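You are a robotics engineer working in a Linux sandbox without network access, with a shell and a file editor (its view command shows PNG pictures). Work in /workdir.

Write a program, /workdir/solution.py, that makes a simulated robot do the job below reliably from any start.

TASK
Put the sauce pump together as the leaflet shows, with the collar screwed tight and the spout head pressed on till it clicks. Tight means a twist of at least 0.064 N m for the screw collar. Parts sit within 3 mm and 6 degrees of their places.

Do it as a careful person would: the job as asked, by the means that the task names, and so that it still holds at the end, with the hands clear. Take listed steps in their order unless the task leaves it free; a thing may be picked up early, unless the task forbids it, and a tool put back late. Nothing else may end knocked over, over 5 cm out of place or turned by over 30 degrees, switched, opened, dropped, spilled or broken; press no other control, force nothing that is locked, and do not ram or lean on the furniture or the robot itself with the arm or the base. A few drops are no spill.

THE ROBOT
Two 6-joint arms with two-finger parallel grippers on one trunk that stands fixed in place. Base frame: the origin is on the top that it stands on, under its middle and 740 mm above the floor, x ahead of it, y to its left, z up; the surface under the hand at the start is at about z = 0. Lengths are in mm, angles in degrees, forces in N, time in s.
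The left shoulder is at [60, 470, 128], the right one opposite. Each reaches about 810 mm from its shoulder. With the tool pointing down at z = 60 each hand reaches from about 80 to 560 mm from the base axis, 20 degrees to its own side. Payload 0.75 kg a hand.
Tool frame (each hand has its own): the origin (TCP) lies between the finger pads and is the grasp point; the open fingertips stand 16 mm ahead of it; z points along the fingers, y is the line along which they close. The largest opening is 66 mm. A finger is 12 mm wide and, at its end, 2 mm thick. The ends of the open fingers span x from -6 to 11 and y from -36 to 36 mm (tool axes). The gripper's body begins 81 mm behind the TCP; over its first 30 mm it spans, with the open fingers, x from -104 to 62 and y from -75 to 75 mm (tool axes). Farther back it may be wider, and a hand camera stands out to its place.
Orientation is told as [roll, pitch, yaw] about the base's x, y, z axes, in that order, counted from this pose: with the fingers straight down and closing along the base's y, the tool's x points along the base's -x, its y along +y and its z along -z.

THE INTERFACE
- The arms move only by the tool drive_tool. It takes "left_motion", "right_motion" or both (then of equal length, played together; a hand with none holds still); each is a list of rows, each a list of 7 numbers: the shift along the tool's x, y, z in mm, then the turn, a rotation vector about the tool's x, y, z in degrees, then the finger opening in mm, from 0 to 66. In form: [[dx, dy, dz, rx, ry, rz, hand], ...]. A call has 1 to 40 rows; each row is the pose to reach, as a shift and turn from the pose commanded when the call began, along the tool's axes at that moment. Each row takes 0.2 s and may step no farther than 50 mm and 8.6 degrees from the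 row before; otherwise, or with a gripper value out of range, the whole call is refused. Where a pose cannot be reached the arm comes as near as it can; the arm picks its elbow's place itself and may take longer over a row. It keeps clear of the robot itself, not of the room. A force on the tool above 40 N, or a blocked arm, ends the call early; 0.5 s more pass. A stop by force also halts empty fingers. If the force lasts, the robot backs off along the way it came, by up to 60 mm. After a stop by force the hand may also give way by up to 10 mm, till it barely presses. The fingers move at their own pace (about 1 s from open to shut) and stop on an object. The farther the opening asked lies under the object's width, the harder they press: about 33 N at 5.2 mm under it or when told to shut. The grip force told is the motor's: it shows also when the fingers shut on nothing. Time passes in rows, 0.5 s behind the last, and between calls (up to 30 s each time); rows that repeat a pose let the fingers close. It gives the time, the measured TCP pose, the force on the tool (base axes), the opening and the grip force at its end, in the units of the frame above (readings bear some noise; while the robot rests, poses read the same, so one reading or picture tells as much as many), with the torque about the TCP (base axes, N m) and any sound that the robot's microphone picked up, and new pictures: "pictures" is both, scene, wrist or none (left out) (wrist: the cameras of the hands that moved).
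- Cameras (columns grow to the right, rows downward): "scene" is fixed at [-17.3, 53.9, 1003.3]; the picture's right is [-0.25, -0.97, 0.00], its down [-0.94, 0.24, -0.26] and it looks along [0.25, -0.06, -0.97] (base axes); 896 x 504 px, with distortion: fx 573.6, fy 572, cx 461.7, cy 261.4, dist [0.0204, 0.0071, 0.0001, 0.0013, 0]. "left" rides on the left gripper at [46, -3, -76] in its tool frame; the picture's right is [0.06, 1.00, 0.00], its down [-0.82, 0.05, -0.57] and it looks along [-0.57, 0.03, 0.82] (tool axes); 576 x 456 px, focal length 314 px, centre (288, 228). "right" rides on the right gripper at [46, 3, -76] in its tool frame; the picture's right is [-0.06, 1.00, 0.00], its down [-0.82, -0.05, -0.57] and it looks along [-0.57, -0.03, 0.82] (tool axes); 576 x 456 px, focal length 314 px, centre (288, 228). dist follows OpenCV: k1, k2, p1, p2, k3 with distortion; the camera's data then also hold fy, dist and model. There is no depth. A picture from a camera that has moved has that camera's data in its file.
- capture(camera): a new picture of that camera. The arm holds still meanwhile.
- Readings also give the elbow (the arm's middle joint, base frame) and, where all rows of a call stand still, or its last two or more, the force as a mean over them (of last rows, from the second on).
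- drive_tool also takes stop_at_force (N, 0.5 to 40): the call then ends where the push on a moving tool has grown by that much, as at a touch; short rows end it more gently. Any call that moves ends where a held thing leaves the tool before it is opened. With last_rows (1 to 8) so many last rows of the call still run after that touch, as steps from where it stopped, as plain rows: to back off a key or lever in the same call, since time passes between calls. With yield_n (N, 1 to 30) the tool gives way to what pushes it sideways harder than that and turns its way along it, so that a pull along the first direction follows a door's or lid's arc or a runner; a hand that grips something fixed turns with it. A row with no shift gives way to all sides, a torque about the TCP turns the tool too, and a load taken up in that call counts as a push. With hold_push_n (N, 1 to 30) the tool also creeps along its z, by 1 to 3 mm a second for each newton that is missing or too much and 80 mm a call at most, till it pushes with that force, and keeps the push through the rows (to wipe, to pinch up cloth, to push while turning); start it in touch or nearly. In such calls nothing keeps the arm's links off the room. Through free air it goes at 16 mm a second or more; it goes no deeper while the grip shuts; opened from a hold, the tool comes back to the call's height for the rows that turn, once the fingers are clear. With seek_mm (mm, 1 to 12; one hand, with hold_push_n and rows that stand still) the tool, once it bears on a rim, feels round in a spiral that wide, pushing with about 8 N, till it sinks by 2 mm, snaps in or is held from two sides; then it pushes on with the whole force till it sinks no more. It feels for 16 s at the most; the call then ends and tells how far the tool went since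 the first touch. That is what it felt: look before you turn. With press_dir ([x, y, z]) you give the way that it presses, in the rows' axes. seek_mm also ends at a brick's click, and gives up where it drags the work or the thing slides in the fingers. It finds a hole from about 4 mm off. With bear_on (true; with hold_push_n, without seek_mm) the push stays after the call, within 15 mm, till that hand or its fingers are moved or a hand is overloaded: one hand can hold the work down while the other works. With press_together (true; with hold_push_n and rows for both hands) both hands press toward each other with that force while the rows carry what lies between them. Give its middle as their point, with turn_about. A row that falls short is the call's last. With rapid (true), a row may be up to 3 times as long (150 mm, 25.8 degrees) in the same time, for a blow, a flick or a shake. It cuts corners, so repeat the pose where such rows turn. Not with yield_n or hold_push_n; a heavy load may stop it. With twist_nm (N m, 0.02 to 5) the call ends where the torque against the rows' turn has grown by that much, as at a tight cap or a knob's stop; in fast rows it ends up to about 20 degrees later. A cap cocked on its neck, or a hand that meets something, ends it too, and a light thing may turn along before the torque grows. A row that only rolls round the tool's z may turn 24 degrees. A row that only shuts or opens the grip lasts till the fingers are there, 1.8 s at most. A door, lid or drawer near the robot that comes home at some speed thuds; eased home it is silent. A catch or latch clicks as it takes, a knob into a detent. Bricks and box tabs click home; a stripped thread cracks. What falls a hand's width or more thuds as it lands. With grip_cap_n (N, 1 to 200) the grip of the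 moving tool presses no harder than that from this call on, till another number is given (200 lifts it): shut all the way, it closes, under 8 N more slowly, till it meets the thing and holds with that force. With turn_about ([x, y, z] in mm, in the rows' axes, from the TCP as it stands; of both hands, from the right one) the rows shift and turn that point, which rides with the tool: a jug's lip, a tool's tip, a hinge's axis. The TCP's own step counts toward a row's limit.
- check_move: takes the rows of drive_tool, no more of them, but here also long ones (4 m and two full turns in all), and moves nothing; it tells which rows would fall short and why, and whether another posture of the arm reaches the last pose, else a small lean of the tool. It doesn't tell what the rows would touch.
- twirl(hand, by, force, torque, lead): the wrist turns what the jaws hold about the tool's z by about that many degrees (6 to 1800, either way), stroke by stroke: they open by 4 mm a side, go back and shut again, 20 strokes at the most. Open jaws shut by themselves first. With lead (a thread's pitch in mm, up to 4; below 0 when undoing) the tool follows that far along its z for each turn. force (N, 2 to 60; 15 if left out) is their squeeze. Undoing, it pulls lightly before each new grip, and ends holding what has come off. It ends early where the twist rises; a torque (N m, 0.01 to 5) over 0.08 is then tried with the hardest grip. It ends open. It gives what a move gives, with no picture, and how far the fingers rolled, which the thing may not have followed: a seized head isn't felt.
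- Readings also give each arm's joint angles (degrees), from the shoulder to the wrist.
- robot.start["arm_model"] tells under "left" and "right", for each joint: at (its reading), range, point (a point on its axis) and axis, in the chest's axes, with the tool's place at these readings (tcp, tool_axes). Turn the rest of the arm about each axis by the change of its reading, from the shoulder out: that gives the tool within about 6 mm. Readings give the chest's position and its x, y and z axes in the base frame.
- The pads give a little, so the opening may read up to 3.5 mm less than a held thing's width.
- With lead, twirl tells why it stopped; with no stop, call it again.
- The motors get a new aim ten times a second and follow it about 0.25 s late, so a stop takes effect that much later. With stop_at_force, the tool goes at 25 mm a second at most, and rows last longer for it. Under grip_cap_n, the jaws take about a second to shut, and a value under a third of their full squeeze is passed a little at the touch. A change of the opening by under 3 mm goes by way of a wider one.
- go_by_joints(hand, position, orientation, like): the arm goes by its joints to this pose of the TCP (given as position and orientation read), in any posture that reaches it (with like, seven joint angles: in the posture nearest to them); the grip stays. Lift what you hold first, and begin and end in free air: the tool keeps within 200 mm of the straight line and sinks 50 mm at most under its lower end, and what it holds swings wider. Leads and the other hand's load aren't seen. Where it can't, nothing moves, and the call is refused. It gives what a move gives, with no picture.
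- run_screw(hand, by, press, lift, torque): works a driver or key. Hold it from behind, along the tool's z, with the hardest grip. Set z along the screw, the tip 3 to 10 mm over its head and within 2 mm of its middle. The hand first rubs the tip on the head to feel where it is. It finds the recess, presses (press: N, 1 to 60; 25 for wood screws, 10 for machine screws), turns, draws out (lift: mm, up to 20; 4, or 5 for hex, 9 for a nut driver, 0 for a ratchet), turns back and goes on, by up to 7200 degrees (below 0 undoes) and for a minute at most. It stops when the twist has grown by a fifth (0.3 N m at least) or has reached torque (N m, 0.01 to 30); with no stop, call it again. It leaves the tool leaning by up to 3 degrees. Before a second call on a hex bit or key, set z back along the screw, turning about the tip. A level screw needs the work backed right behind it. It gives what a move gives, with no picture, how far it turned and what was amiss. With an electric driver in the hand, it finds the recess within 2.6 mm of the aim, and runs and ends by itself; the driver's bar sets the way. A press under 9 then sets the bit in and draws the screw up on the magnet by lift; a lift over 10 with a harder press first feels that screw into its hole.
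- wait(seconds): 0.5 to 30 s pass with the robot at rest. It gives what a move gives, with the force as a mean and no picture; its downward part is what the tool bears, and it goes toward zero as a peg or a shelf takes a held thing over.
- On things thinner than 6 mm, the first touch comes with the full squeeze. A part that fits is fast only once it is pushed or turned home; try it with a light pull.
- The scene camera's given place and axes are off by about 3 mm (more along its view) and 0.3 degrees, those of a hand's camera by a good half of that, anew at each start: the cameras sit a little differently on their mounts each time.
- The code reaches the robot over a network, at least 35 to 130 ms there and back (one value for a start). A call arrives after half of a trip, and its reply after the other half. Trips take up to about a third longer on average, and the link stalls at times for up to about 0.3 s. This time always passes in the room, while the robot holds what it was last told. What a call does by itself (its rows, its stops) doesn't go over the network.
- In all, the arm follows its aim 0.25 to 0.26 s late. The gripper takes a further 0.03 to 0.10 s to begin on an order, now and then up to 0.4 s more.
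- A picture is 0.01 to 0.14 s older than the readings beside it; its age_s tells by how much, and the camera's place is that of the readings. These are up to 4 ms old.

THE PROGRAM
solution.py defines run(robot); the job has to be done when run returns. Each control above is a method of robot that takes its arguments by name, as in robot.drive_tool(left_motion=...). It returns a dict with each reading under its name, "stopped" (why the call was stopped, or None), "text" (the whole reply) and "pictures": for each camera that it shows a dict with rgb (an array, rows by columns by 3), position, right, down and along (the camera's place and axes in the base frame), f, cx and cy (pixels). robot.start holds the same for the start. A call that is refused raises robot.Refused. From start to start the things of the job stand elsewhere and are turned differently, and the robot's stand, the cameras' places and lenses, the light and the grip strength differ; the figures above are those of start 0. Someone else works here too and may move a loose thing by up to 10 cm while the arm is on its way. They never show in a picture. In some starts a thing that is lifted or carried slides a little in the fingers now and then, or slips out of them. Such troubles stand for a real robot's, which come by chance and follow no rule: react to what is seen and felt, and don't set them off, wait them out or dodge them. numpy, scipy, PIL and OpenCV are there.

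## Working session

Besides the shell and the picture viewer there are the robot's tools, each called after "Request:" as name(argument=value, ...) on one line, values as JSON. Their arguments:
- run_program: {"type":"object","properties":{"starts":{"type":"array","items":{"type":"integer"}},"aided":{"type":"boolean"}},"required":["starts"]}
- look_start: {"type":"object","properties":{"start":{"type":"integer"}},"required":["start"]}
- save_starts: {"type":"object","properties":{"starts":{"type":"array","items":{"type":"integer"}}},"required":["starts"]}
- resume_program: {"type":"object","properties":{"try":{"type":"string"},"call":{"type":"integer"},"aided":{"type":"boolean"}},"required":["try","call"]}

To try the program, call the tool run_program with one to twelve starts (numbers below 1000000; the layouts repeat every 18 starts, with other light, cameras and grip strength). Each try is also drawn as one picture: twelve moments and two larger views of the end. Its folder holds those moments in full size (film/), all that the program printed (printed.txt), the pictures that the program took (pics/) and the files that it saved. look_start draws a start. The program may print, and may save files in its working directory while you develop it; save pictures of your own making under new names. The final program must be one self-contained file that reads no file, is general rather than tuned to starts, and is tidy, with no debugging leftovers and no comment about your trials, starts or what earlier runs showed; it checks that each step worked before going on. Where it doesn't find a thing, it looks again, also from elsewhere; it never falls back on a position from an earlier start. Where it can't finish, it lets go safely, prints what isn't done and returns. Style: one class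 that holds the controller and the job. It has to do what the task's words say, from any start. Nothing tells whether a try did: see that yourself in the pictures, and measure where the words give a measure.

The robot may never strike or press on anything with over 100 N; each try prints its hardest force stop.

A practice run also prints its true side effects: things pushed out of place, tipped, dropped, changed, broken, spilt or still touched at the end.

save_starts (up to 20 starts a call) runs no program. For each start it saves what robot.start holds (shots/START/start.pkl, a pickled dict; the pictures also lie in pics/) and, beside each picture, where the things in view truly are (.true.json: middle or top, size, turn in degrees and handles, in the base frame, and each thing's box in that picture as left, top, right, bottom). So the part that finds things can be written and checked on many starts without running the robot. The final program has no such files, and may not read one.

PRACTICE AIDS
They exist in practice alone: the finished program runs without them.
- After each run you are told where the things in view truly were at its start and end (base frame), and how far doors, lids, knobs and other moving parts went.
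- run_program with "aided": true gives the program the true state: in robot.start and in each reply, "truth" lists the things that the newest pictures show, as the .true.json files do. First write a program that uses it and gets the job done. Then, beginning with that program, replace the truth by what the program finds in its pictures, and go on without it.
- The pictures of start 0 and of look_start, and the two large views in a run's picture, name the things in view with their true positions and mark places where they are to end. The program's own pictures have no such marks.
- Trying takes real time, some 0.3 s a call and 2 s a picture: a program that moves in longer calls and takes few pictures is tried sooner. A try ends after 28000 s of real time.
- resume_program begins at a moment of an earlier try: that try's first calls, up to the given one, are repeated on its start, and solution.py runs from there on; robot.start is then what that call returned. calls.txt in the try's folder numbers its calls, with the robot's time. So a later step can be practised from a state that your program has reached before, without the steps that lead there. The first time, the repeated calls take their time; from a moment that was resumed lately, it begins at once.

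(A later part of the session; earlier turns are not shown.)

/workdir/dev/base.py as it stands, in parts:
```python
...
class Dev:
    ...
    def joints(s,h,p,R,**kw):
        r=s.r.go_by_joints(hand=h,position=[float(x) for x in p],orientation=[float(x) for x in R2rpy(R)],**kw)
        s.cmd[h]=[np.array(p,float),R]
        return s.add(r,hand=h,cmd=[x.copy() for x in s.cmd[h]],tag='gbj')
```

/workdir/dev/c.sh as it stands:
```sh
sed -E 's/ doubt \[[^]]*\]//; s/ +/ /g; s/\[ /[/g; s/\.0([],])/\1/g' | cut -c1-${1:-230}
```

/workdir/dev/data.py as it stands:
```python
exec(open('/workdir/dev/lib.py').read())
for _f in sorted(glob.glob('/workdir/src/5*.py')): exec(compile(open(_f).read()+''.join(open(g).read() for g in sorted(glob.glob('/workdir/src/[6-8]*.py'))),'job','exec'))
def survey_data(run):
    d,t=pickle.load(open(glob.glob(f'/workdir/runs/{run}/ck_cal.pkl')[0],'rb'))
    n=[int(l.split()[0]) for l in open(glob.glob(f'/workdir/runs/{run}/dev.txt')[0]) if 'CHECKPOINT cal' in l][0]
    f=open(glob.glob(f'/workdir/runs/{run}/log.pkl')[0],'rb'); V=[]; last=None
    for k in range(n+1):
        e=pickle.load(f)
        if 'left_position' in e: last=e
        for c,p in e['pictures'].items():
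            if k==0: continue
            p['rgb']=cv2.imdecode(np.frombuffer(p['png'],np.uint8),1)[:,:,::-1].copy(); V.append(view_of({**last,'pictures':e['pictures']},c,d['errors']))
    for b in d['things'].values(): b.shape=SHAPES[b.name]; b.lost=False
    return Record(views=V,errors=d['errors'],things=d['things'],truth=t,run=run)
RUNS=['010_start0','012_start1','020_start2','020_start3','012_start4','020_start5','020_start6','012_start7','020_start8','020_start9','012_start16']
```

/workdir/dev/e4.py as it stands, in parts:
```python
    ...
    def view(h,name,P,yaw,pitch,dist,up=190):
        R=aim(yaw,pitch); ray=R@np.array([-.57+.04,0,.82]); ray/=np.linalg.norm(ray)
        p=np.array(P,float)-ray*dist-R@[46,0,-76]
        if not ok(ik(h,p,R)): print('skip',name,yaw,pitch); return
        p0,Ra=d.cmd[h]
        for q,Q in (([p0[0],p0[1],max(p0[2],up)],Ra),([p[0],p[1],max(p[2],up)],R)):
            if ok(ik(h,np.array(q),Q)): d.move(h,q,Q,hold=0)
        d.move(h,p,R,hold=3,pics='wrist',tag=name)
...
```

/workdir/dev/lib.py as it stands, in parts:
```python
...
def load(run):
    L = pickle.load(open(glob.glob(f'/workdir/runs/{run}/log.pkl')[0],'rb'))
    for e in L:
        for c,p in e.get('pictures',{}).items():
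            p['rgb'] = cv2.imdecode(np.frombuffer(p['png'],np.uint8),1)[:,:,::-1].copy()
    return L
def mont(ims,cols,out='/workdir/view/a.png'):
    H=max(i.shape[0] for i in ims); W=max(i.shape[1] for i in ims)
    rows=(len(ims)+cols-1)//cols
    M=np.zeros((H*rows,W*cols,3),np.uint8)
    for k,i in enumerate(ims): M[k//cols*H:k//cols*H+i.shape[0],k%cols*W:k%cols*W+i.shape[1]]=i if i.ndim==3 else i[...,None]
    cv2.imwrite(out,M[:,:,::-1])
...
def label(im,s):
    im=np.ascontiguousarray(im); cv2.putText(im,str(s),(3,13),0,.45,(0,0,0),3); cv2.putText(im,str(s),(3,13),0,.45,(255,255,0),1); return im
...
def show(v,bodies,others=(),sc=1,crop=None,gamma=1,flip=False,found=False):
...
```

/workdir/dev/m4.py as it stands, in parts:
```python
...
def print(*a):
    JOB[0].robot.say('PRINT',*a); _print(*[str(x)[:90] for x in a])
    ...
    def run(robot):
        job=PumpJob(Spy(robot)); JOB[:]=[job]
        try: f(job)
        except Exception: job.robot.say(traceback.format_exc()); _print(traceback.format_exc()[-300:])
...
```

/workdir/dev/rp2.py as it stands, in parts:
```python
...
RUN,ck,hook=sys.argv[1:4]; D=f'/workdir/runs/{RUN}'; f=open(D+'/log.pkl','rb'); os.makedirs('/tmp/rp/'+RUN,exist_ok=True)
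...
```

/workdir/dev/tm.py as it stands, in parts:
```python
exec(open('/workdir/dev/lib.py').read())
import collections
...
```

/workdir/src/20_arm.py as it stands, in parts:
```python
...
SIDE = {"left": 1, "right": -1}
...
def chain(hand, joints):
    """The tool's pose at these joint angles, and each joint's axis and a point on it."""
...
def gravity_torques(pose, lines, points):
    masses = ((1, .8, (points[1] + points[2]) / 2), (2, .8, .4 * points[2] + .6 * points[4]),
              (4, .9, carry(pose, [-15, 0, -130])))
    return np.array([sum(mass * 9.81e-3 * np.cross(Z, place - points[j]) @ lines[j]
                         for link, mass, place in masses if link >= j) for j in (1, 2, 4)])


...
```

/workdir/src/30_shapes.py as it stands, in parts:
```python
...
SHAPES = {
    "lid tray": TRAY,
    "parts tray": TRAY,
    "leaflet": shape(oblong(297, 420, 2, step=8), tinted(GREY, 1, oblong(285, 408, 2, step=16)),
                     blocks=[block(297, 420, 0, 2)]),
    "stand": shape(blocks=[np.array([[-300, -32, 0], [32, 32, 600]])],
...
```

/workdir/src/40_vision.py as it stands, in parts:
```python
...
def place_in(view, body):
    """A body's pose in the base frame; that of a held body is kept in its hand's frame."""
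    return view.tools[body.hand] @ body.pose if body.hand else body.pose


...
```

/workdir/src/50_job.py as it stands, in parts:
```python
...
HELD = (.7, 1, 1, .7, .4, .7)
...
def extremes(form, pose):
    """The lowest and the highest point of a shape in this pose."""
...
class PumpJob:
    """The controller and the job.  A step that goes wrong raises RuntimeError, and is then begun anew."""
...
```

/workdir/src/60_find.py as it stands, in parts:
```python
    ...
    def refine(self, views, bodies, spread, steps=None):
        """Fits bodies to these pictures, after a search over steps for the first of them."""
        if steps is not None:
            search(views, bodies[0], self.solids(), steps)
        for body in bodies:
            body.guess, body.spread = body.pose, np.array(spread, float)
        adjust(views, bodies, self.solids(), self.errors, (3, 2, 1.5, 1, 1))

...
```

```bash
cd /workdir; export OMP_NUM_THREADS=1; cat > /tmp/h2.py <<'EOF'
DATA=[]; _dr=PumpJob.drive
def dr(s,hand,commands,*a,**k):
    r=_dr(s,hand,commands,*a,**k); who=sys._getframe(2).f_code.co_name
    DATA.append((who,hand,commands[-1],s.joints[hand],np.array(r[hand+'_ft_force']),np.array(r[hand+'_moment']),s.robot.n)); return r
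PumpJob.drive=dr
def finish(): pickle.dump(DATA,open(f'/tmp/st_{RUN}.pkl','wb'))
EOF
for s in 2 9 8 1; do echo 025_start$s; done | xargs -P2 -I{} python dev/rp2.py {} spring /tmp/h2.py; cat > /tmp/k.py <<'EOF'
exec(open('/workdir/dev/lib.py').read())
for f in sorted(glob.glob('/tmp/st_*')):
  for hand in SIDE:
    D=[d for d in pickle.load(open(f,'rb')) if d[1]==hand]; T=[];E=[];G=[]
    if len(D)<40: continue
    for who,h,c,q,F,M,n in D:
        p,l,pt=chain(h,q); T.append(np.cross(l,p[:3,3]-pt)@F/1000+l@M); E.append(c-q); G.append(gravity_torques(p,l,pt))
    T,E,G=map(np.array,(T,E,G)); o=[]
    for j in range(6):
        A=np.c_[-T[:,j],np.ones(len(T))]
        if j in (1,2,4): A=np.c_[A,G[:,(1,2,4).index(j)]]
        s=np.linalg.lstsq(A,E[:,j],rcond=None)[0]; o.append('%s r%.2f/%.2f'%(s.round(2),np.std(E[:,j]-A@s),np.std(E[:,j])))
    print(f[12:-4],hand[0],len(D),*o)
EOF
python /tmp/k.py | bash dev/c.sh 260
```

```text
start1 l 198 [0.13 -0.18] r0.23/0.24 [0.21 -0.09 -0.08] r0.37/0.50 [0.16 3.57 -0.87] r0.39/0.45 [0.03 0.49] r0.49/0.49 [0.06 0.1 -2.28] r0.24/0.25 [1.53 -0.18] r0.32/0.33
start1 r 61 [0.18 -0. ] r0.14/0.14 [0.24 0.24 -0.14] r0.46/0.64 [0.25 -0.09 -0.04] r0.33/0.47 [0.61 0.05] r0.18/0.20 [0.02 -0. -1.56] r0.27/0.28 [2.05 0.03] r0.15/0.17
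start2 l 184 [0.03 -0.01] r0.13/0.13 [0.17 -0.92 -0. ] r0.60/0.66 [0.12 -1.97 0.37] r0.34/0.41 [0.4 -0.04] r0.14/0.15 [-0.03 0.23 -2.25] r0.29/0.29 [0.93 0.14] r0.20/0.20
start2 r 80 [-0.11 -0.06] r0.21/0.21 [0.24 0.3 -0.07] r0.48/0.62 [0.23 2.17 -0.59] r0.30/0.46 [0.23 0.46] r0.29/0.29 [-0.02 -0.24 -0.63] r0.32/0.32 [0.39 -0.25] r0.28/0.28
start8 l 205 [-0.01 0.06] r0.19/0.19 [0.13 -0.57 0.05] r0.83/0.87 [0.2 -1.04 0.17] r0.42/0.58 [0.31 -0.03] r0.27/0.27 [-0.08 0.09 -1.05] r0.31/0.33 [1.86 0.14] r0.25/0.26
start8 r 84 [0.01 0.1 ] r0.19/0.19 [0.24 0.56 -0.1 ] r0.46/0.60 [0.19 0.98 -0.21] r0.45/0.51 [-0.01 0.26] r0.38/0.38 [0.08 0.08 -2.56] r0.37/0.37 [-1.01 -0.03] r0.25/0.25
start9 l 110 [0.11 -0.08] r0.14/0.14 [-0.07 0.35 -0.17] r0.79/0.80 [0.08 -1.28 0.43] r0.69/0.71 [0.14 0.63] r0.32/0.32 [-0.06 -0.11 -3.42] r0.40/0.43 [0.51 0.12] r0.14/0.14
start9 r 311 [0.09 -0.04] r0.13/0.13 [-0.01 0.32 -0.09] r0.68/0.70 [0.16 1.89 -0.66] r0.47/0.64 [0.06 0.54] r0.21/0.21 [-0.08 0.13 0.76] r0.36/0.39 [2.12 0.2 ] r0.28/0.29
```

```bash
cd /workdir; export OMP_NUM_THREADS=1; cat > /tmp/k.py <<'EOF'
exec(open('/workdir/dev/lib.py').read())
for f in sorted(glob.glob('/tmp/st_*')):
    D=pickle.load(open(f,'rb')); T=[];E=[]
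    def te(d):
        who,h,c,q,F,M,n=d; p,l,pt=chain(h,q); return np.cross(l,p[:3,3]-pt)@F/1000+l@M,c-q
    for a,b in zip(D,D[1:]):
        if a[1]==b[1] and abs(a[3]-b[3]).max()<2 and b[0] in('lower','ease_down','move'):
            (t0,e0),(t1,e1)=te(a),te(b); T.append(t1-t0); E.append(e1-e0)
    T,E=np.array(T),np.array(E)
    print(f[12:-4],len(T),*['K%.2f r%.2f/%.2f'%(k,np.std(-T[:,j]-k*E[:,j]),np.std(T[:,j])) for j in range(6) for k in [-(T[:,j]@E[:,j])/(E[:,j]@E[:,j])]])
D=pickle.load(open('/tmp/st_025_start9.pkl','rb'))
for d in D:
    if 568<=d[6]<=586: t,e=te(d); print(d[6],d[0],d[3].round(1),'e',e.round(2),'t',t.round(1),d[4])
EOF
python /tmp/k.py | bash dev/c.sh 260
```

```text
start1 77 K0.52 r0.31/0.31 K3.63 r0.84/1.09 K1.39 r0.77/0.79 K0.14 r0.14/0.14 K0.46 r0.26/0.27 K0.01 r0.03/0.03
start2 87 K0.88 r0.31/0.31 K1.27 r1.19/1.21 K1.20 r1.42/1.43 K-0.23 r0.13/0.13 K0.66 r0.74/0.75 K-0.03 r0.03/0.03
start8 91 K-1.32 r0.31/0.31 K2.65 r1.28/1.50 K1.74 r1.40/1.49 K-0.03 r0.14/0.14 K1.24 r0.80/0.86 K0.03 r0.03/0.03
start9 210 K-0.52 r0.36/0.36 K-0.74 r1.52/1.54 K2.54 r1.86/2.19 K-0.01 r0.14/0.14 K-1.08 r1.41/1.45 K0.01 r0.03/0.03
568 move [63.6 34.1 43.6 -2. 88.3 16.5] e [-0.04 -0.93 -0.6 0.64 -0.04 0.53] t [-0.1 0.8 0.1 0. -0.4 0. ] [0.9 1.6 -1.5]
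569 move [63.6 33.8 44.3 -1.8 87.6 16.5] e [-0.02 -1.19 -0.88 0.45 0.33 0.61] t [-0.3 -0.5 -3.2 -0.2 -3.1 -0. ] [7.8 14.4 3.8]
570 move [63.6 33.7 44.6 -1.8 87.4 16.5] e [-0.01 -1.16 -0.88 0.41 0.32 0.7 ] t [0.6 -0.8 -3.4 0.1 -3.1 -0. ] [6.2 14.7 4.2]
571 move [63.6 33.7 44.6 -1.9 87.4 17. ] e [0.01 -1.22 -0.56 0.46 0.1 0.28] t [-0.1 1.4 1. -0. 0.2 0. ] [-0.1 -0.8 -2.9]
572 move [63.6 33.7 44.6 -1.9 87.4 17. ] e [0.02 -1.3 -0.15 0.44 -0.2 0.18] t [-0.3 -0.7 -2. -0.1 -1.7 -0. ] [4.6 7.8 2.8]
573 move [63.6 33.7 44.8 -1.9 87.1 17. ] e [0.04 -1.41 0.16 0.43 -0.28 0.1 ] t [0.2 -0.6 -2.8 0.1 -2.6 -0. ] [5.9 12.2 3.6]
574 move [63.7 33.7 45.7 -2.1 86.5 16.8] e [-0.05 -1.52 -0.2 0.61 -0.05 0.21] t [0. -1.1 -3.6 0. -3.1 0. ] [7.1 14.1 4.6]
575 move [63.7 33.6 46. -2.1 86.4 16.8] e [-0.06 -1.56 -0.13 0.65 -0.21 0.19] t [0.2 -0.7 -3.3 0.1 -3. -0. ] [6.6 13.9 3.7]
576 move [63.7 33.5 46.3 -2.1 86.2 16.8] e [-0.08 -1.59 -0.06 0.7 -0.31 0.18] t [0.2 -1. -3.6 0. -3.1 0. ] [6.9 14.4 4.4]
577 move [63.7 33.4 46.8 -2.1 85.8 16.8] e [-0.09 -1.6 -0.18 0.74 -0.23 0.17] t [-0.1 -0.8 -2.9 -0. -2.5 0. ] [6.1 11.6 3.5]
578 move [63.7 33. 47.6 -1.9 85. 16.8] e [-0.11 -1.3 -0.67 0.58 0.29 0.17] t [0.4 -1. -3.6 0. -3.1 -0. ] [6.4 14.3 4.3]
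579 move [63.7 32.8 47.9 -1.9 84.9 16.8] e [-0.12 -1.09 -0.8 0.56 0.28 0.17] t [0.2 -1.6 -4.1 0. -3.3 0. ] [7.1 15. 5.5]
580 lower [63.7 32.4 48.8 -1.9 83.9 16.8] e [-0.13 -0.84 -0.41 0.54 0.19 0.24] t [0.1 -2.3 -4. -0. -2.7 0. ] [6. 12.4 6.5]
581 lower [63.7 31.8 50.1 -1.9 82.8 16.8] e [-0.13 -0.4 -0.65 0.53 0.4 0.3 ] t [0.3 -2.9 -4.4 -0. -2.7 -0. ] [5.6 12.3 7.4]
582 lower [63.7 31.6 50.7 -1.9 82.2 16.8] e [-0.13 -0.34 -0.24 0.53 0.14 0.35] t [0.9 -4.4 -4.7 0.1 -2.2 -0.1] [3.3 9.8 9.7]
583 lower [63.7 31.7 50.5 -1.9 82.6 16.8] e [-0.13 0.89 -1.76 0.53 0.94 0.19] t [-0.1 0.2 2.4 0.1 2.2 0. ] [-5.2 -10.6 -2.1]
584 lower [63.7 31.7 50.5 -2. 82.6 16.8] e [-0.13 -0.47 0.15 0.63 -0.43 0.36] t [0.3 -3.1 -3.8 -0. -2. 0. ] [4.1 9.2 7.5]
585 lower [63.7 31.1 51.8 -2. 81.2 16.8] e [-0.13 0.02 -0.18 0.62 0.12 0.42] t [-0.4 -4.9 -4.7 -0.2 -1.9 0. ] [4.4 7.4 10.4]
586 insert [63.7 31. 51.9 -2. 81.1 16.8] e [-0.13 0.12 -0.28 0.62 0.22 0.42] t [0.2 -5.1 -4.7 -0.1 -1.8 0. ] [3.3 7.3 10.8]
```

```bash
cd /workdir; export OMP_NUM_THREADS=1; cat > dev/hold.py <<'EOF'
exec(open('/workdir/dev/data.py').read())
import copy
def holds(pat='*'):
    for f in sorted(glob.glob(f'/tmp/hold_{pat}.pkl')):
        for o in pickle.load(open(f,'rb')):
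            o.view.rgb=cv2.imdecode(o.view.rgb,1); o.view.free=np.unpackbits(o.view.free)[:456*576].reshape(456,576).astype(bool)
            for b in o.others+[o.part]: b.shape=SHAPES[b.name]
            j=PumpJob.__new__(PumpJob); j.things={b.name:b for b in o.others+[o.part]}; j.errors=o.errors; j.check_grip=lambda p:None; o.job=j
            w=place_in(o.view,o.part); o.dz=extremes(o.part.shape,w)[0]-o.truth['foot_top_z'][0] if o.truth else np.nan
            yield o
EOF
cat > /tmp/c.py <<'EOF'
exec(open('/workdir/dev/hold.py').read())
import collections; R=collections.defaultdict(list)
for o in holds():
    p=o.part; b=p.pose; o.job.refine([o.view],[p],HELD); R[o.run[9:],p.name].append('%.0f:%.0f'%(o.dz,100*p.match))
for k,v in R.items(): print(*k,*v[:14])
EOF
python /tmp/c.py
```

```text
0 lid 1:60 1:69 -0:68
0 barrel -1:55 1:51 1:56 1:57 2:57 2:57 2:58 2:53 1:51 -6:47 -9:35 -7:36 -8:37 -8:38
1 lid 0:65 -0:67 1:68
1 barrel 0:61 2:61 1:56 2:57 2:53 1:47 -2:49
1 plunger 1:64 0:47 0:55
1 collar 1:60 1:56 0:57 2:55 2:53
1 head 1:34 2:34 0:35 2:35 2:32
2 lid 1:68 1:69 2:70
2 barrel 0:56 -0:52 3:53 2:59 3:59 4:58 7:33 -1:45 -2:43 -2:46 -2:45 -2:46 -2:47 -5:39
2 plunger -0:59 -1:63 2:63 2:52 1:53
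2 collar 0:57 1:53 3:60 3:57 3:54 2:43 2:44 2:44 2:43
2 head 1:59 2:60 2:57 2:53 3:53
4 lid 0:68 1:69 -0:69
4 barrel 0:58 1:55 2:59 2:47 2:49
4 plunger 1:61 -1:69 1:63 1:52 1:60
4 collar 1:53 1:58 1:59 1:57 2:56
4 head 1:59 1:61 1:62 1:60 2:59
5 lid -0:69 1:69 1:70
5 barrel 1:51 1:54 1:54 1:55 3:57 1:61 5:34 2:63 -1:62 1:53 1:51
5 plunger 0:68 1:61 0:62
5 collar 1:56 1:50 1:58 2:61 2:54
5 head 2:63 2:56 1:52
6 lid 1:65 1:68 6:33
6 barrel 1:50 0:51 1:59 2:53 2:58 1:57
6 plunger 2:54 1:49 1:52 -8:42 -15:49 -12:46 -12:48 -15:44 -15:48 -15:45 -15:50
7 lid 1:54 1:65 1:65
7 barrel 0:62 1:59 2:49 1:52 2:52
7 plunger 1:60 1:40 0:51
7 collar 1:57 2:56 1:53 2:56 2:53
7 head 1:61 2:59 2:53 1:55 2:54
8 lid -0:68 2:71 8:33
8 barrel 0:62 4:57 2:57 2:59 2:58
8 plunger 0:59 -1:64 1:62 0:55 -0:56 1:56
8 collar 1:56 2:55 2:58 2:55 2:52 2:51 2:46 2:44 0:38 3:50 1:40 2:44
8 head -1:55 0:58 3:58 3:58 2:54
9 lid 0:67 1:71 -0:69
9 barrel 1:62 1:60 1:58 1:59
9 plunger 0:64 0:57 0:60
9 collar 1:60 2:57 1:63 1:58 1:57 1:58 1:58 1:55
9 head 2:57 2:53 1:52 1:52 2:52 2:52 2:52 2:51 2:51 2:51 1:53 2:52 4:53 2:54
```

```bash
cd /workdir; export OMP_NUM_THREADS=1; cat > /tmp/c.py <<'EOF'
exec(open('/workdir/dev/hold.py').read())
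ims=[]
for o in holds():
    if (o.run[14:],o.n) in [('6',317),('6',311),('0',251)] or o.run[14:]=='1' and o.part.name=='head' and len(ims)<3 or o.run[14:]=='7' and o.part.name=='plunger' and o.who=='look_past' and len(ims)<6:
        ims.append(label(show(o.view,[o.part],o.others,sc=2,crop=((288,215),200),flip=True),f'{o.run[9:]} {o.n} {o.part.name}'))
mont(ims,3)
EOF
python /tmp/c.py; grep -E "head" runs/025_start1/dev.txt | bash dev/c.sh 190 | head -24
```

```text
40 scan head 19 t13 [340 -161 17] y-154 t0 m0.59 s1344 | head:[320, -173, 17] z[0, 33] yaw-63.0 tilt0
464 plan head none t0.2
464 plan head right 4.5 22 [48. 21. 100. -2. 57. 48.] [320. 10. 0.] t0.4
467 sight head by [0. -0. -1.4 -0.4 -2. 0.3] m0.47 s107 at [340. -163.3 -0.2] yaw-155 tilt0.0 head:[316, -166, 17] z[0, 33] yaw-81.0 tilt0
469 sight head by [0. 0. 0. -0. -0.1 0.3] m0.43 s115 at [340. -163.4 -0.2] yaw-155 tilt0.0 head:[316, -166, 17] z[0, 33] yaw-81.0 tilt0
475 sight head by [0. 0. -1.7 -0.1 0. 0.5] m0.40 s115 at [339.9 -163.4 -0. ] yaw-157 tilt0.0 head:[316, -166, 17] z[0, 33] yaw-81.0 tilt0
476 pinch head gap 32.5
478 check_hold head by [-0.3 0.2 0.2 -0.1 0. -0.3] m0.34 s80 at [338.9 -163.3 30.8] yaw-157 tilt0.2 in [3.1 0. 31.4] head:[315, -166, 47] z[30, 64] yaw-81.0 tilt0
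478 check_hold head by [-0.3 0.2 0.2 -0.1 0. -0.3] m0.34 s80 at [338.9 -163.3 30.8] yaw-157 tilt0.2 in [3.1 0. 31.4] head:[315, -166, 47] z[30, 64] yaw-81.0 tilt0
481 check_hold head by [0. -0. -0.2 0.1 0. -0.2] m0.34 s80 at [319.9 9.7 13.4] yaw-120 tilt0.2 in [3.2 0. 31.2] head:[304, -8, 29] z[12, 46] yaw-44.0 tilt0
481 check_hold head by [0. -0. -0.2 0.1 0. -0.2] m0.34 s80 at [319.9 9.7 13.4] yaw-120 tilt0.2 in [3.2 0. 31.2] head:[304, -8, 29] z[12, 46] yaw-44.0 tilt0
486 lower head from 14.0 to 0.6 off [1. 1.4] F[1.7 4.3 14.1] gap32.5
490 sight head by [0. -0. 0.1 0. 0.3 0.4] m0.49 s109 at [320.6 11.3 -0.1] yaw-120 tilt0.0 head:[304, -7, 17] z[0, 33] yaw-45.0 tilt0
490 plan head left 0.9 22 [60. 40. 67. 1. 72. 76.] [185. 97. 160.] t0.3
493 sight head by [0. 0. -0.3 -1. -0.2 -0.1] m0.48 s111 at [319.6 11.1 -0.6] yaw-120 tilt0.0 head:[304, -7, 17] z[0, 33] yaw-45.0 tilt0
496 sight head by [0. 0. -0.8 0.1 0. -0. ] m0.47 s110 at [319.7 11.1 -0.5] yaw-121 tilt0.0 head:[304, -7, 17] z[0, 33] yaw-45.0 tilt0
499 sight head by [-0. 0. -0.3 -0.2 0.1 0.3] m0.42 s118 at [319.5 11.2 -0.2] yaw-121 tilt0.0 head:[304, -7, 17] z[0, 33] yaw-45.0 tilt0
500 pinch head gap 32.5
502 check_hold head by [-0.2 0.3 0.1 0.4 0.1 -0.4] m0.35 s86 at [319.2 9.7 28.3] yaw-121 tilt0.6 in [4.3 0.1 33.3] head:[304, -8, 44] z[28, 61] yaw-45.0 tilt0
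502 check_hold head by [-0.2 0.3 0.1 0.4 0.1 -0.4] m0.35 s86 at [319.2 9.7 28.3] yaw-121 tilt0.6 in [4.3 0.1 33.3] head:[304, -8, 44] z[28, 61] yaw-45.0 tilt0
505 check_hold head by [-0.2 -0. 0.6 -0.1 0.1 0.2] m0.35 s85 at [201.8 76.5 198.5] yaw172 tilt0.3 in [4.2 0.2 33.5] head:[179, 87, 214] z[197, 231] yaw-111.0 tilt1
505 check_hold head by [-0.2 -0. 0.6 -0.1 0.1 0.2] m0.35 s85 at [201.8 76.5 198.5] yaw172 tilt0.3 in [4.2 0.2 33.5] head:[179, 87, 214] z[197, 231] yaw-111.0 tilt1
507 check_hold head by [-0.1 0.1 0.1 -0. 0. 0.1] m0.32 s85 at [186.1 97. 190.8] yaw172 tilt0.2 in [4.2 0.2 33.6] head:[163, 107, 206] z[189, 223] yaw-110.0 tilt1
507 check_hold head by [-0.1 0.1 0.1 -0. 0. 0.1] m0.32 s85 at [186.1 97. 190.8] yaw172 tilt0.2 in [4.2 0.2 33.6] head:[163, 107, 206] z[189, 223] yaw-110.0 tilt1Traceback (most recent call last):
  File "/tmp/c.py", line 6, in <module>
    mont(ims,3)
    ~~~~^^^^^^^
  File "<string>", line 12, in mont
ValueError: max() iterable argument is empty
```

View /workdir/view/a.png

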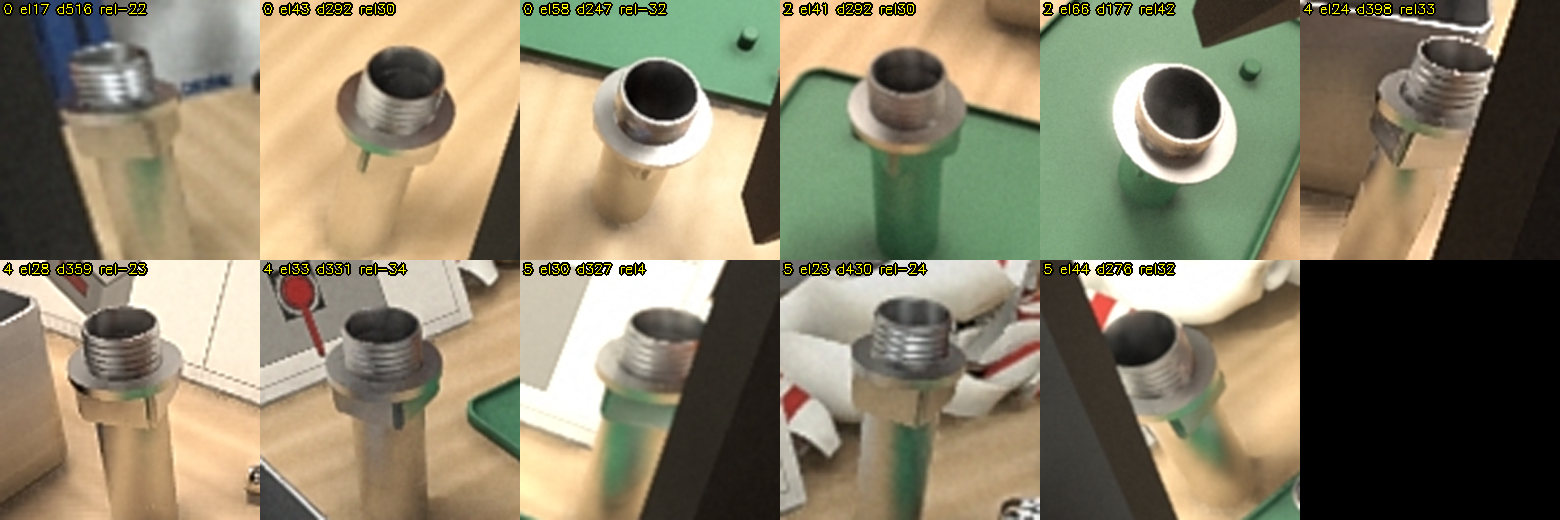

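```bash
cd /workdir; export OMP_NUM_THREADS=1; sed -i 's/run\[14:\]/run[9:]/g; s/len(ims)<3/o.n==505/; s/len(ims)<6/1/' /tmp/c.py; python /tmp/c.py
```

```text
(no output)
```

View /workdir/view/a.png

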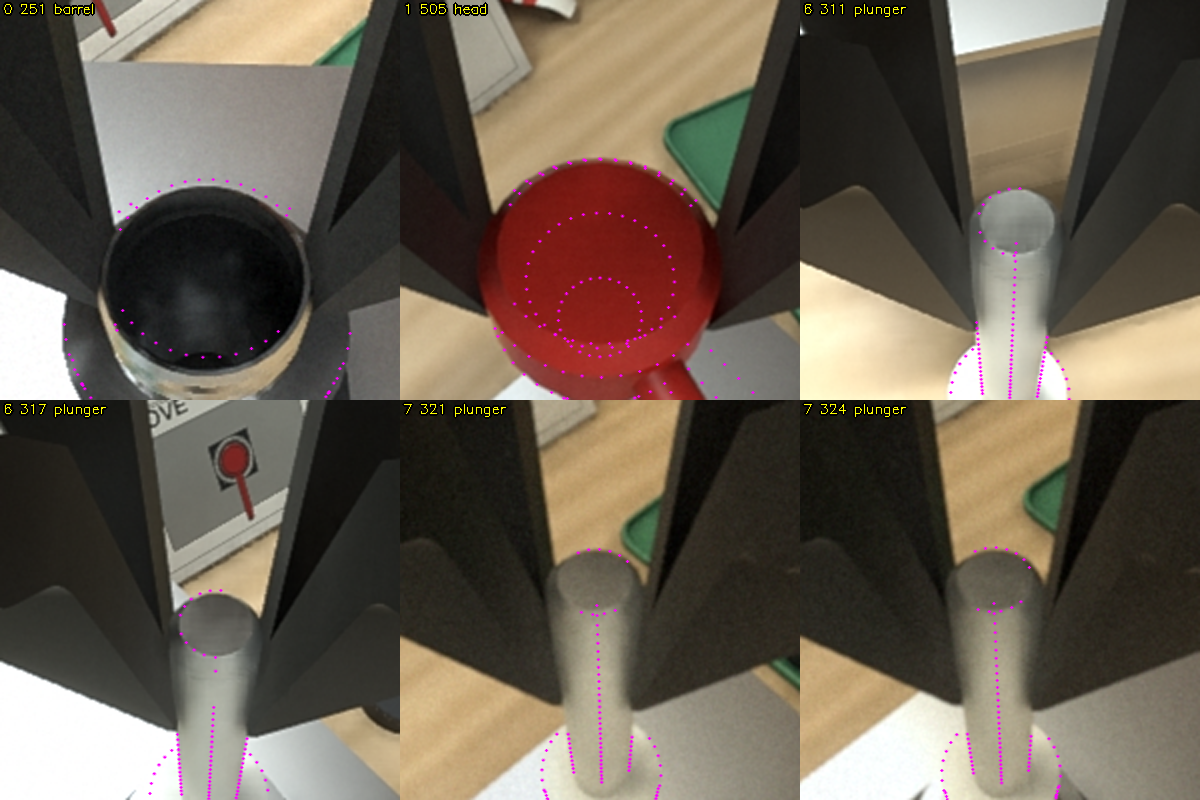

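```bash
cd /workdir && wc -l src/* && cat src/10_head.py src/20_arm.py src/30_shapes.py
```

```text
   86 src/10_head.py
   68 src/20_arm.py
  160 src/30_shapes.py
  320 src/40_vision.py
  405 src/50_job.py
  186 src/60_find.py
  313 src/70_steps.py
  121 src/80_work.py
    4 src/90_run.py
 1663 total
"""Puts the sauce pump together: lid, barrel, ball, spring, plunger, collar, spout head.

The arms' readings are some degrees off, so the program first calibrates both arms against the jar,
the lid and the trays.  Things are found by fitting their outlines to the edges in the pictures.
Poses are 4x4 matrices in the base frame, lengths are in mm and angles in degrees.
"""
from types import SimpleNamespace as Record

import cv2
import numpy as np
from scipy.spatial.transform import Rotation

# ---------------------------------------------------------------- poses

X, Y, Z = np.eye(3)
DOWN = np.diag([-1.0, 1.0, -1.0])


def rot(vector):
    return cv2.Rodrigues(np.radians(np.asarray(vector, float)))[0]


def rotvec(matrix):
    return Rotation.from_matrix(matrix[:3, :3]).as_rotvec(degrees=True)


def frame(place=(0, 0, 0), axes=np.eye(3)):
    pose = np.eye(4)
    pose[:3, :3], pose[:3, 3] = axes, place
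    return pose


def upright(place, yaw=0.0):
    return frame(place, rot(Z * yaw))


def inverse(pose):
    return frame(-pose[:3, :3].T @ pose[:3, 3], pose[:3, :3].T)


def carry(pose, points):
    return np.asarray(points, float) @ pose[:3, :3].T + pose[:3, 3]


def shifted(pose, by):
    return frame(pose[:3, 3] + by, pose[:3, :3])


def nudged(pose, step):
    """The pose turned about its own origin by step[:3] and shifted by step[3:], in base axes."""
    return frame(pose[:3, 3] + step[3:], rot(step[:3]) @ pose[:3, :3])


def step_between(first, second):
    return np.r_[rotvec(second[:3, :3] @ first[:3, :3].T), second[:3, 3] - first[:3, 3]]


def heading(vector):
    return np.degrees(np.arctan2(vector[1], vector[0]))


def yaw_of(pose):
    return heading(pose[:3, 0])


def tilt_of(pose):
    return np.degrees(np.arccos(np.clip(pose[2, 2], -1, 1)))


def wrap(angle, period=360.0):
    return (angle + period / 2) % period - period / 2


def length(vector):
    return np.linalg.norm(vector, axis=-1)


def unit(vector):
    return vector / (length(vector)[..., None] + 1e-12)


def pointing(yaw, pitch=0.0):
    """Tool axes with the camera looking toward yaw; a positive pitch makes it look more steeply down."""
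    return rot(Z * yaw) @ rot(Y * pitch) @ DOWN


# ---------------------------------------------------------------- the arms

SIDE = {"left": 1, "right": -1}
SHOULDER = {"left": np.array([60.0, 470.0, 128.0]), "right": np.array([60.0, -470.0, 128.0])}
UPPER_ARM, FOREARM, HAND = np.array([59.55, 0.0, 300.0]), 300.0, 199.7
MOUNT = {"left": frame([46.4, -2.9, -76.6], rot([-28.07, -26.45, 83.63])),
         "right": frame([46.5, 2.9, -76.2], rot([-26.87, -28.54, 90.22]))}
# An arm's errors: six joint zeros, three sags, the foot's tilt and shift, the camera's turn and shift.
ERROR_SPREAD = np.array([1, 1, 1, 2.5, 2.5, 2.5, .3, .3, .3, .4, .4, 4, 4, 5, .25, .25, .25, 1.5, 1.5, 1.5])
MOUNT_ERRORS = slice(14, 20)


def chain(hand, joints):
    """The tool's pose at these joint angles, and each joint's axis and a point on it."""
    spin = -SIDE[hand] * Z
    links = ((spin, SHOULDER[hand]), (Y, 0 * Z), (Y, UPPER_ARM), (spin, FOREARM * Z), (Y, 0 * Z), (spin, 0 * Z))
    axes, place, lines, points = np.eye(3), np.zeros(3), [], []
    for angle, (axis, link) in zip(joints, links):
        place = place + axes @ link
        lines.append(axes @ axis)
        points.append(place)
        axes = axes @ rot(axis * angle)
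    return frame(place + HAND * axes[:, 2], axes), np.array(lines), np.array(points)


def joints_for(hand, pose):
    """Joint angles that give this pose with the elbow up, or None if it is out of reach."""
    wrist = pose[:3, 3] - HAND * pose[:3, 2] - SHOULDER[hand]
    upper, crank = length(UPPER_ARM), np.arctan2(UPPER_ARM[0], UPPER_ARM[2])
    cosine = (wrist @ wrist - upper ** 2 - FOREARM ** 2) / (2 * upper * FOREARM)
    if abs(cosine) > 1:
        return None
    bend = np.arccos(cosine)
    lean = np.arctan2(length(wrist[:2]), wrist[2]) - np.arctan2(FOREARM * np.sin(bend), upper + FOREARM * cosine)
    swing, shoulder, elbow = heading(wrist), np.degrees(lean - crank), np.degrees(bend + crank)
    rest = (rot(Z * swing) @ rot(Y * (shoulder + elbow))).T @ pose[:3, :3]
    roll = wrap(heading(rest[:, 2]), 180)
    rest = rot(-Z * roll) @ rest
    pitch = np.degrees(np.arctan2(rest[0, 2], rest[2, 2]))
    side = -SIDE[hand]
    return np.array([side * swing, shoulder, elbow, side * roll, pitch, side * yaw_of(rot(-Y * pitch) @ rest)])


def joint_twists(lines, points, about):
    """Turn and shift of a point on the hand for one degree of each joint, as columns."""
    return np.hstack([lines, np.radians(np.cross(lines, about - points))]).T


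def gravity_torques(pose, lines, points):
    masses = ((1, .8, (points[1] + points[2]) / 2), (2, .8, .4 * points[2] + .6 * points[4]),
              (4, .9, carry(pose, [-15, 0, -130])))
    return np.array([sum(mass * 9.81e-3 * np.cross(Z, place - points[j]) @ lines[j]
                         for link, mass, place in masses if link >= j) for j in (1, 2, 4)])


def arm_error(hand, joints, errors):
    """The motion that takes the tool's pose as read to its true pose, and the twists of the arm's errors."""
    read, lines, points = chain(hand, joints)
    torques = gravity_torques(read, lines, points) - [5.0, 2.5, 0.0]
    bent = joints + errors[:6]
    bent[[1, 2, 4]] += errors[6:9] * torques
    true, lines, points = chain(hand, bent)
    foot = frame(SHOULDER[hand] + errors[11:14], rot([*errors[9:11], 0])) @ frame(-SHOULDER[hand])
    twists = joint_twists(lines, points, np.zeros(3))
    tilts = joint_twists(np.eye(3)[:2], SHOULDER[hand], np.zeros(3))
    return foot @ true @ inverse(read), np.hstack([twists, twists[:, [1, 2, 4]] * torques, tilts, np.eye(6)[:, 3:]])


# ---------------------------------------------------------------- shapes
# An edge is a row of eleven numbers: a point, the edge's direction, the change of colour that is expected
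# from its left to its right (zero for any change), its weight and a zero.  Outlines run counter-clockwise.
# A row that ends in a colour instead marks a point that shows that colour.

ANY, FROM_BRIGHT = np.zeros(3), np.full(3, -0.58)
FROM_DARK, FROM_GREEN, FROM_RED = -FROM_BRIGHT, np.array([1.4, -1.4, 0]), np.array([-.7, 1.1, .3])
RED, GREEN, GREY, PLAIN = 8, 9, 10, 11


def edges(points, directions, tone=ANY, weight=1.0):
    rows = np.zeros((len(points), 11))
    rows[:, :3], rows[:, 3:6], rows[:, 6:9], rows[:, 9] = points, directions, tone, weight
    return rows


def line(start, end, tone=ANY, weight=1.0, step=2.5):
    span = np.subtract(end, start)
    count = max(2, round(length(span) / step))
    return edges(start + np.outer(np.arange(count) + .5, span / count), unit(span), tone, weight)


def ring(radius, z, tone=ANY, weight=1.0):
    angles = np.linspace(0, 2 * np.pi, int(14 + 1.8 * radius), endpoint=False)
    outward = np.c_[np.cos(angles), np.sin(angles), 0 * angles]
    return edges(radius * outward + z * Z, np.cross(Z, outward), tone, weight)


def oblong(long, wide, z, corner=0.0, tone=ANY, weight=1.0, step=2.5):
    """The straight stretches of a level rectangle whose corners are rounded or cut."""
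    sides = []
    for turn, (out, along) in zip((0, 90, 180, 270), ((long, wide), (wide, long)) * 2):
        ends = np.array([[out / 2, corner - along / 2, z], [out / 2, along / 2 - corner, z]]) @ rot(Z * turn).T
        sides.append(line(*ends, tone, weight, step))
    return np.vstack(sides)


def posts(side, low, high, tone=ANY, weight=1.0):
    return np.vstack([line([x, y, low], [x, y, high], tone, weight)
                      for x in (-side / 2, side / 2) for y in (-side / 2, side / 2)])


def tinted(colour, weight, *lines):
    rows = np.vstack(lines)
    rows[:, 9:] = weight, colour
    return rows


def rod(radius, start, end, tone=ANY, weight=1.0):
    """A solid cylinder; a number for an end is a height on the z axis."""
    start, end = (Z * end if np.isscalar(end) else np.array(end, float) for end in (start, end))
    return Record(radius=radius, start=start, span=length(end - start), axis=unit(end - start), tone=tone,
                  weight=weight)


def block(long, wide, low, high):
    return np.array([[-long / 2, -wide / 2, low], [long / 2, wide / 2, high]])


def shape(*lines, rods=(), blocks=(), ball=0.0):
    return Record(edges=np.vstack([np.empty((0, 11)), *lines]), rods=rods, blocks=blocks, ball=ball)


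def outline(form, eye):
    """The edges of a shape, the limbs of its round parts and the horizon that a ball mirrors, as seen from eye."""
    rows = [form.edges]
    for part in form.rods:
        toward = eye - part.start
        toward = toward - part.axis * (toward @ part.axis)
        if part.weight and length(toward) > 1.3 * part.radius:
            cosine, toward = part.radius / length(toward), unit(toward)
            for side in (1, -1):
                out = toward * cosine + side * np.cross(part.axis, toward) * np.sqrt(1 - cosine ** 2)
                ends = part.start + part.radius * out + np.outer([.5, part.span - .5], part.axis)
                rows.append(line(*ends[::side], part.tone, part.weight))
    if form.ball:
        toward = eye - form.ball * Z
        sine = form.ball / length(toward)
        first = unit(np.cross(toward, [.1, .2, 1.0]))
        axes = np.array([first, np.cross(unit(toward), first), unit(toward)])
        limb = ring(form.ball * np.sqrt(1 - sine ** 2), form.ball * sine)
        rows.append(edges(limb[:, :3] @ axes + form.ball * Z, limb[:, 3:6] @ axes, weight=.7))
        level = ring(1.0, 0.0)
        rows.append(edges(form.ball * (unit(unit(toward) + level[:, :3]) + Z), level[:, 3:6]))
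    return np.vstack(rows)


def hidden(form, points, eye, slack=0.25):
    """Which of the points the shape's solid parts hide from eye."""
    ray, result = eye - points + 1e-9, np.zeros(len(points), bool)
    for low, high in form.blocks:
        first, second = (low + slack - points) / ray, (high - slack - points) / ray
        result |= np.minimum(first, second).max(1).clip(0) < np.maximum(first, second).min(1).clip(None, 1)
    for part in form.rods:
        height, climb = (points - part.start) @ part.axis, ray @ part.axis + 1e-9
        first, second = (slack - height) / climb, (part.span - slack - height) / climb
        enter, leave = np.minimum(first, second).clip(0), np.maximum(first, second).clip(None, 1)
        aside, drift = points - part.start - np.outer(height, part.axis), ray - np.outer(climb, part.axis)
        nearest = np.clip(-(aside * drift).sum(1) / ((drift * drift).sum(1) + 1e-9), enter, leave)
        result |= (enter < leave) & (length(aside + drift * nearest[:, None]) < part.radius - slack)
    return result


def clearance(form, points):
    """How far each of the points lies from the shape's solid parts."""
    gaps = [length(np.maximum(low - points, points - high).clip(0)) for low, high in form.blocks]
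    for part in form.rods:
        height = (points - part.start) @ part.axis
        aside = length(points - part.start - height[..., None] * part.axis) - part.radius
        gaps.append(np.hypot(aside.clip(0), np.maximum(-height, height - part.span).clip(0)))
    if form.ball:
        gaps.append(length(points - form.ball * Z) - form.ball)
    return np.min(gaps, 0)


def walls(long, wide, height, thick):
    return ([block(thick, wide, 0, height) + X * side * (long - thick) / 2 for side in (1, -1)]
            + [block(long, thick, 0, height) + Y * side * (wide - thick) / 2 for side in (1, -1)])


TRAY = shape(oblong(170.3, 260.4, 9.5, 15, FROM_GREEN, step=6), oblong(170.3, 260.4, 0, 15, FROM_GREEN, .3, 6),
             tinted(GREEN, 2, oblong(150, 240, 5, step=25), oblong(70, 160, 5, step=25)),
             blocks=walls(170, 260, 9.5, 5),
             rods=[rod(11, [44 * side, 73 * side, 0], [44 * side, 73 * side, 14], weight=0) for side in (1, -1)])
SHAPES = {
    "lid tray": TRAY,
    "parts tray": TRAY,
    "leaflet": shape(oblong(297, 420, 2, step=8), tinted(GREY, 1, oblong(285, 408, 2, step=16)),
                     blocks=[block(297, 420, 0, 2)]),
    "stand": shape(blocks=[np.array([[-300, -32, 0], [32, 32, 600]])],
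                   rods=[rod(50, 0, 70)] + [rod(radius, place * [1, 1, 0], place * [1, 1, 0] + height * Z)
                                            for place in SHOULDER.values() for radius, height in ((102, 22), (58, 175))]),
    "jar": shape(oblong(189.4, 109.2, 85.3, 14, FROM_BRIGHT, step=5), oblong(186.2, 106, 85.3, 12, FROM_DARK, step=5),
                 tinted(GREY, 1, oblong(150, 70, 85, step=15)), blocks=[block(188, 108, 0, 84)]),
    "label": shape(tinted(RED, 1, *(line([x, -55, 34], [x, -55, 57]) for x in range(-42, 43, 7)))),
    "lid": shape(oblong(196.8, 116.6, 11.8, 2, step=6), oblong(49.7, 49.7, 29.6, 1),
                 oblong(37.6, 37.6, 29.6, 1, weight=.4), oblong(49.7, 49.7, 11.8, 1, FROM_DARK),
                 posts(49.7, 11.8, 29.6), tinted(GREY, 2, oblong(175, 95, 12, step=15)),
                 blocks=[block(180, 100, 0, 9.8), block(196, 116, 9.8, 11.8), block(49.7, 49.7, 11.8, 29.6)]),
    "barrel": shape(ring(14.45, 102.3, FROM_DARK), ring(24.05, 86.4), ring(24, 83.6, weight=.5),
                    ring(15.8, 0, weight=.5),
                    rods=[rod(16, 0, 83.6), rod(24, 83.6, 86.4), rod(15.7, 86.4, 102.3, weight=.4)]),
    "ball": shape(tinted(GREY, .8, ring(1.5, 13)), tinted(PLAIN, .3, ring(15, 6)), ball=8.0),
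    "spring": shape(ring(12.3, 34.5), ring(9.85, 34.5, FROM_DARK), *(ring(12.3, z, weight=.4) for z in (1, 12, 23)),
                    tinted(GREY, .5, ring(5, 34.5)), rods=[rod(12.3, 0, 34.5, weight=.3)]),
    "plunger": shape(ring(12.85, 13.8), ring(12.35, 0, weight=.5), ring(4.8, 86.4),
                     tinted(GREY, 1, line(4 * Z, 82 * Z)),
                     rods=[rod(12.7, 0, 13.8), rod(5.95, 13.8, 84.5)]),
    "collar": shape(ring(21.3, 16.5, FROM_DARK), ring(21.3, 1, FROM_DARK), ring(7.5, 16.5),
                    tinted(GREY, 1, ring(14, 9)),
                    rods=[rod(21.3, 1, 16.5, FROM_DARK)]),
    "head": shape(ring(14.1, 34, weight=.3), ring(17, 30.3, FROM_RED), ring(16.85, 18.3, FROM_RED),
                  ring(12.65, .5, FROM_RED),
                  tinted(RED, 2, ring(11, 24), ring(7, 9), line([17, 0, 23.5], [60, 0, 23.5])),
                  rods=[rod(16.85, 18.3, 30.3, FROM_RED), rod(12.65, .5, 18.3, FROM_RED), rod(14, 29, 33, weight=0),
                        rod(3.9, [17, 0, 23.5], [60.5, 0, 23.5], FROM_RED),
                        rod(3.9, [62.7, 0, 21.5], [68, 0, 11], FROM_RED)]),
}
```

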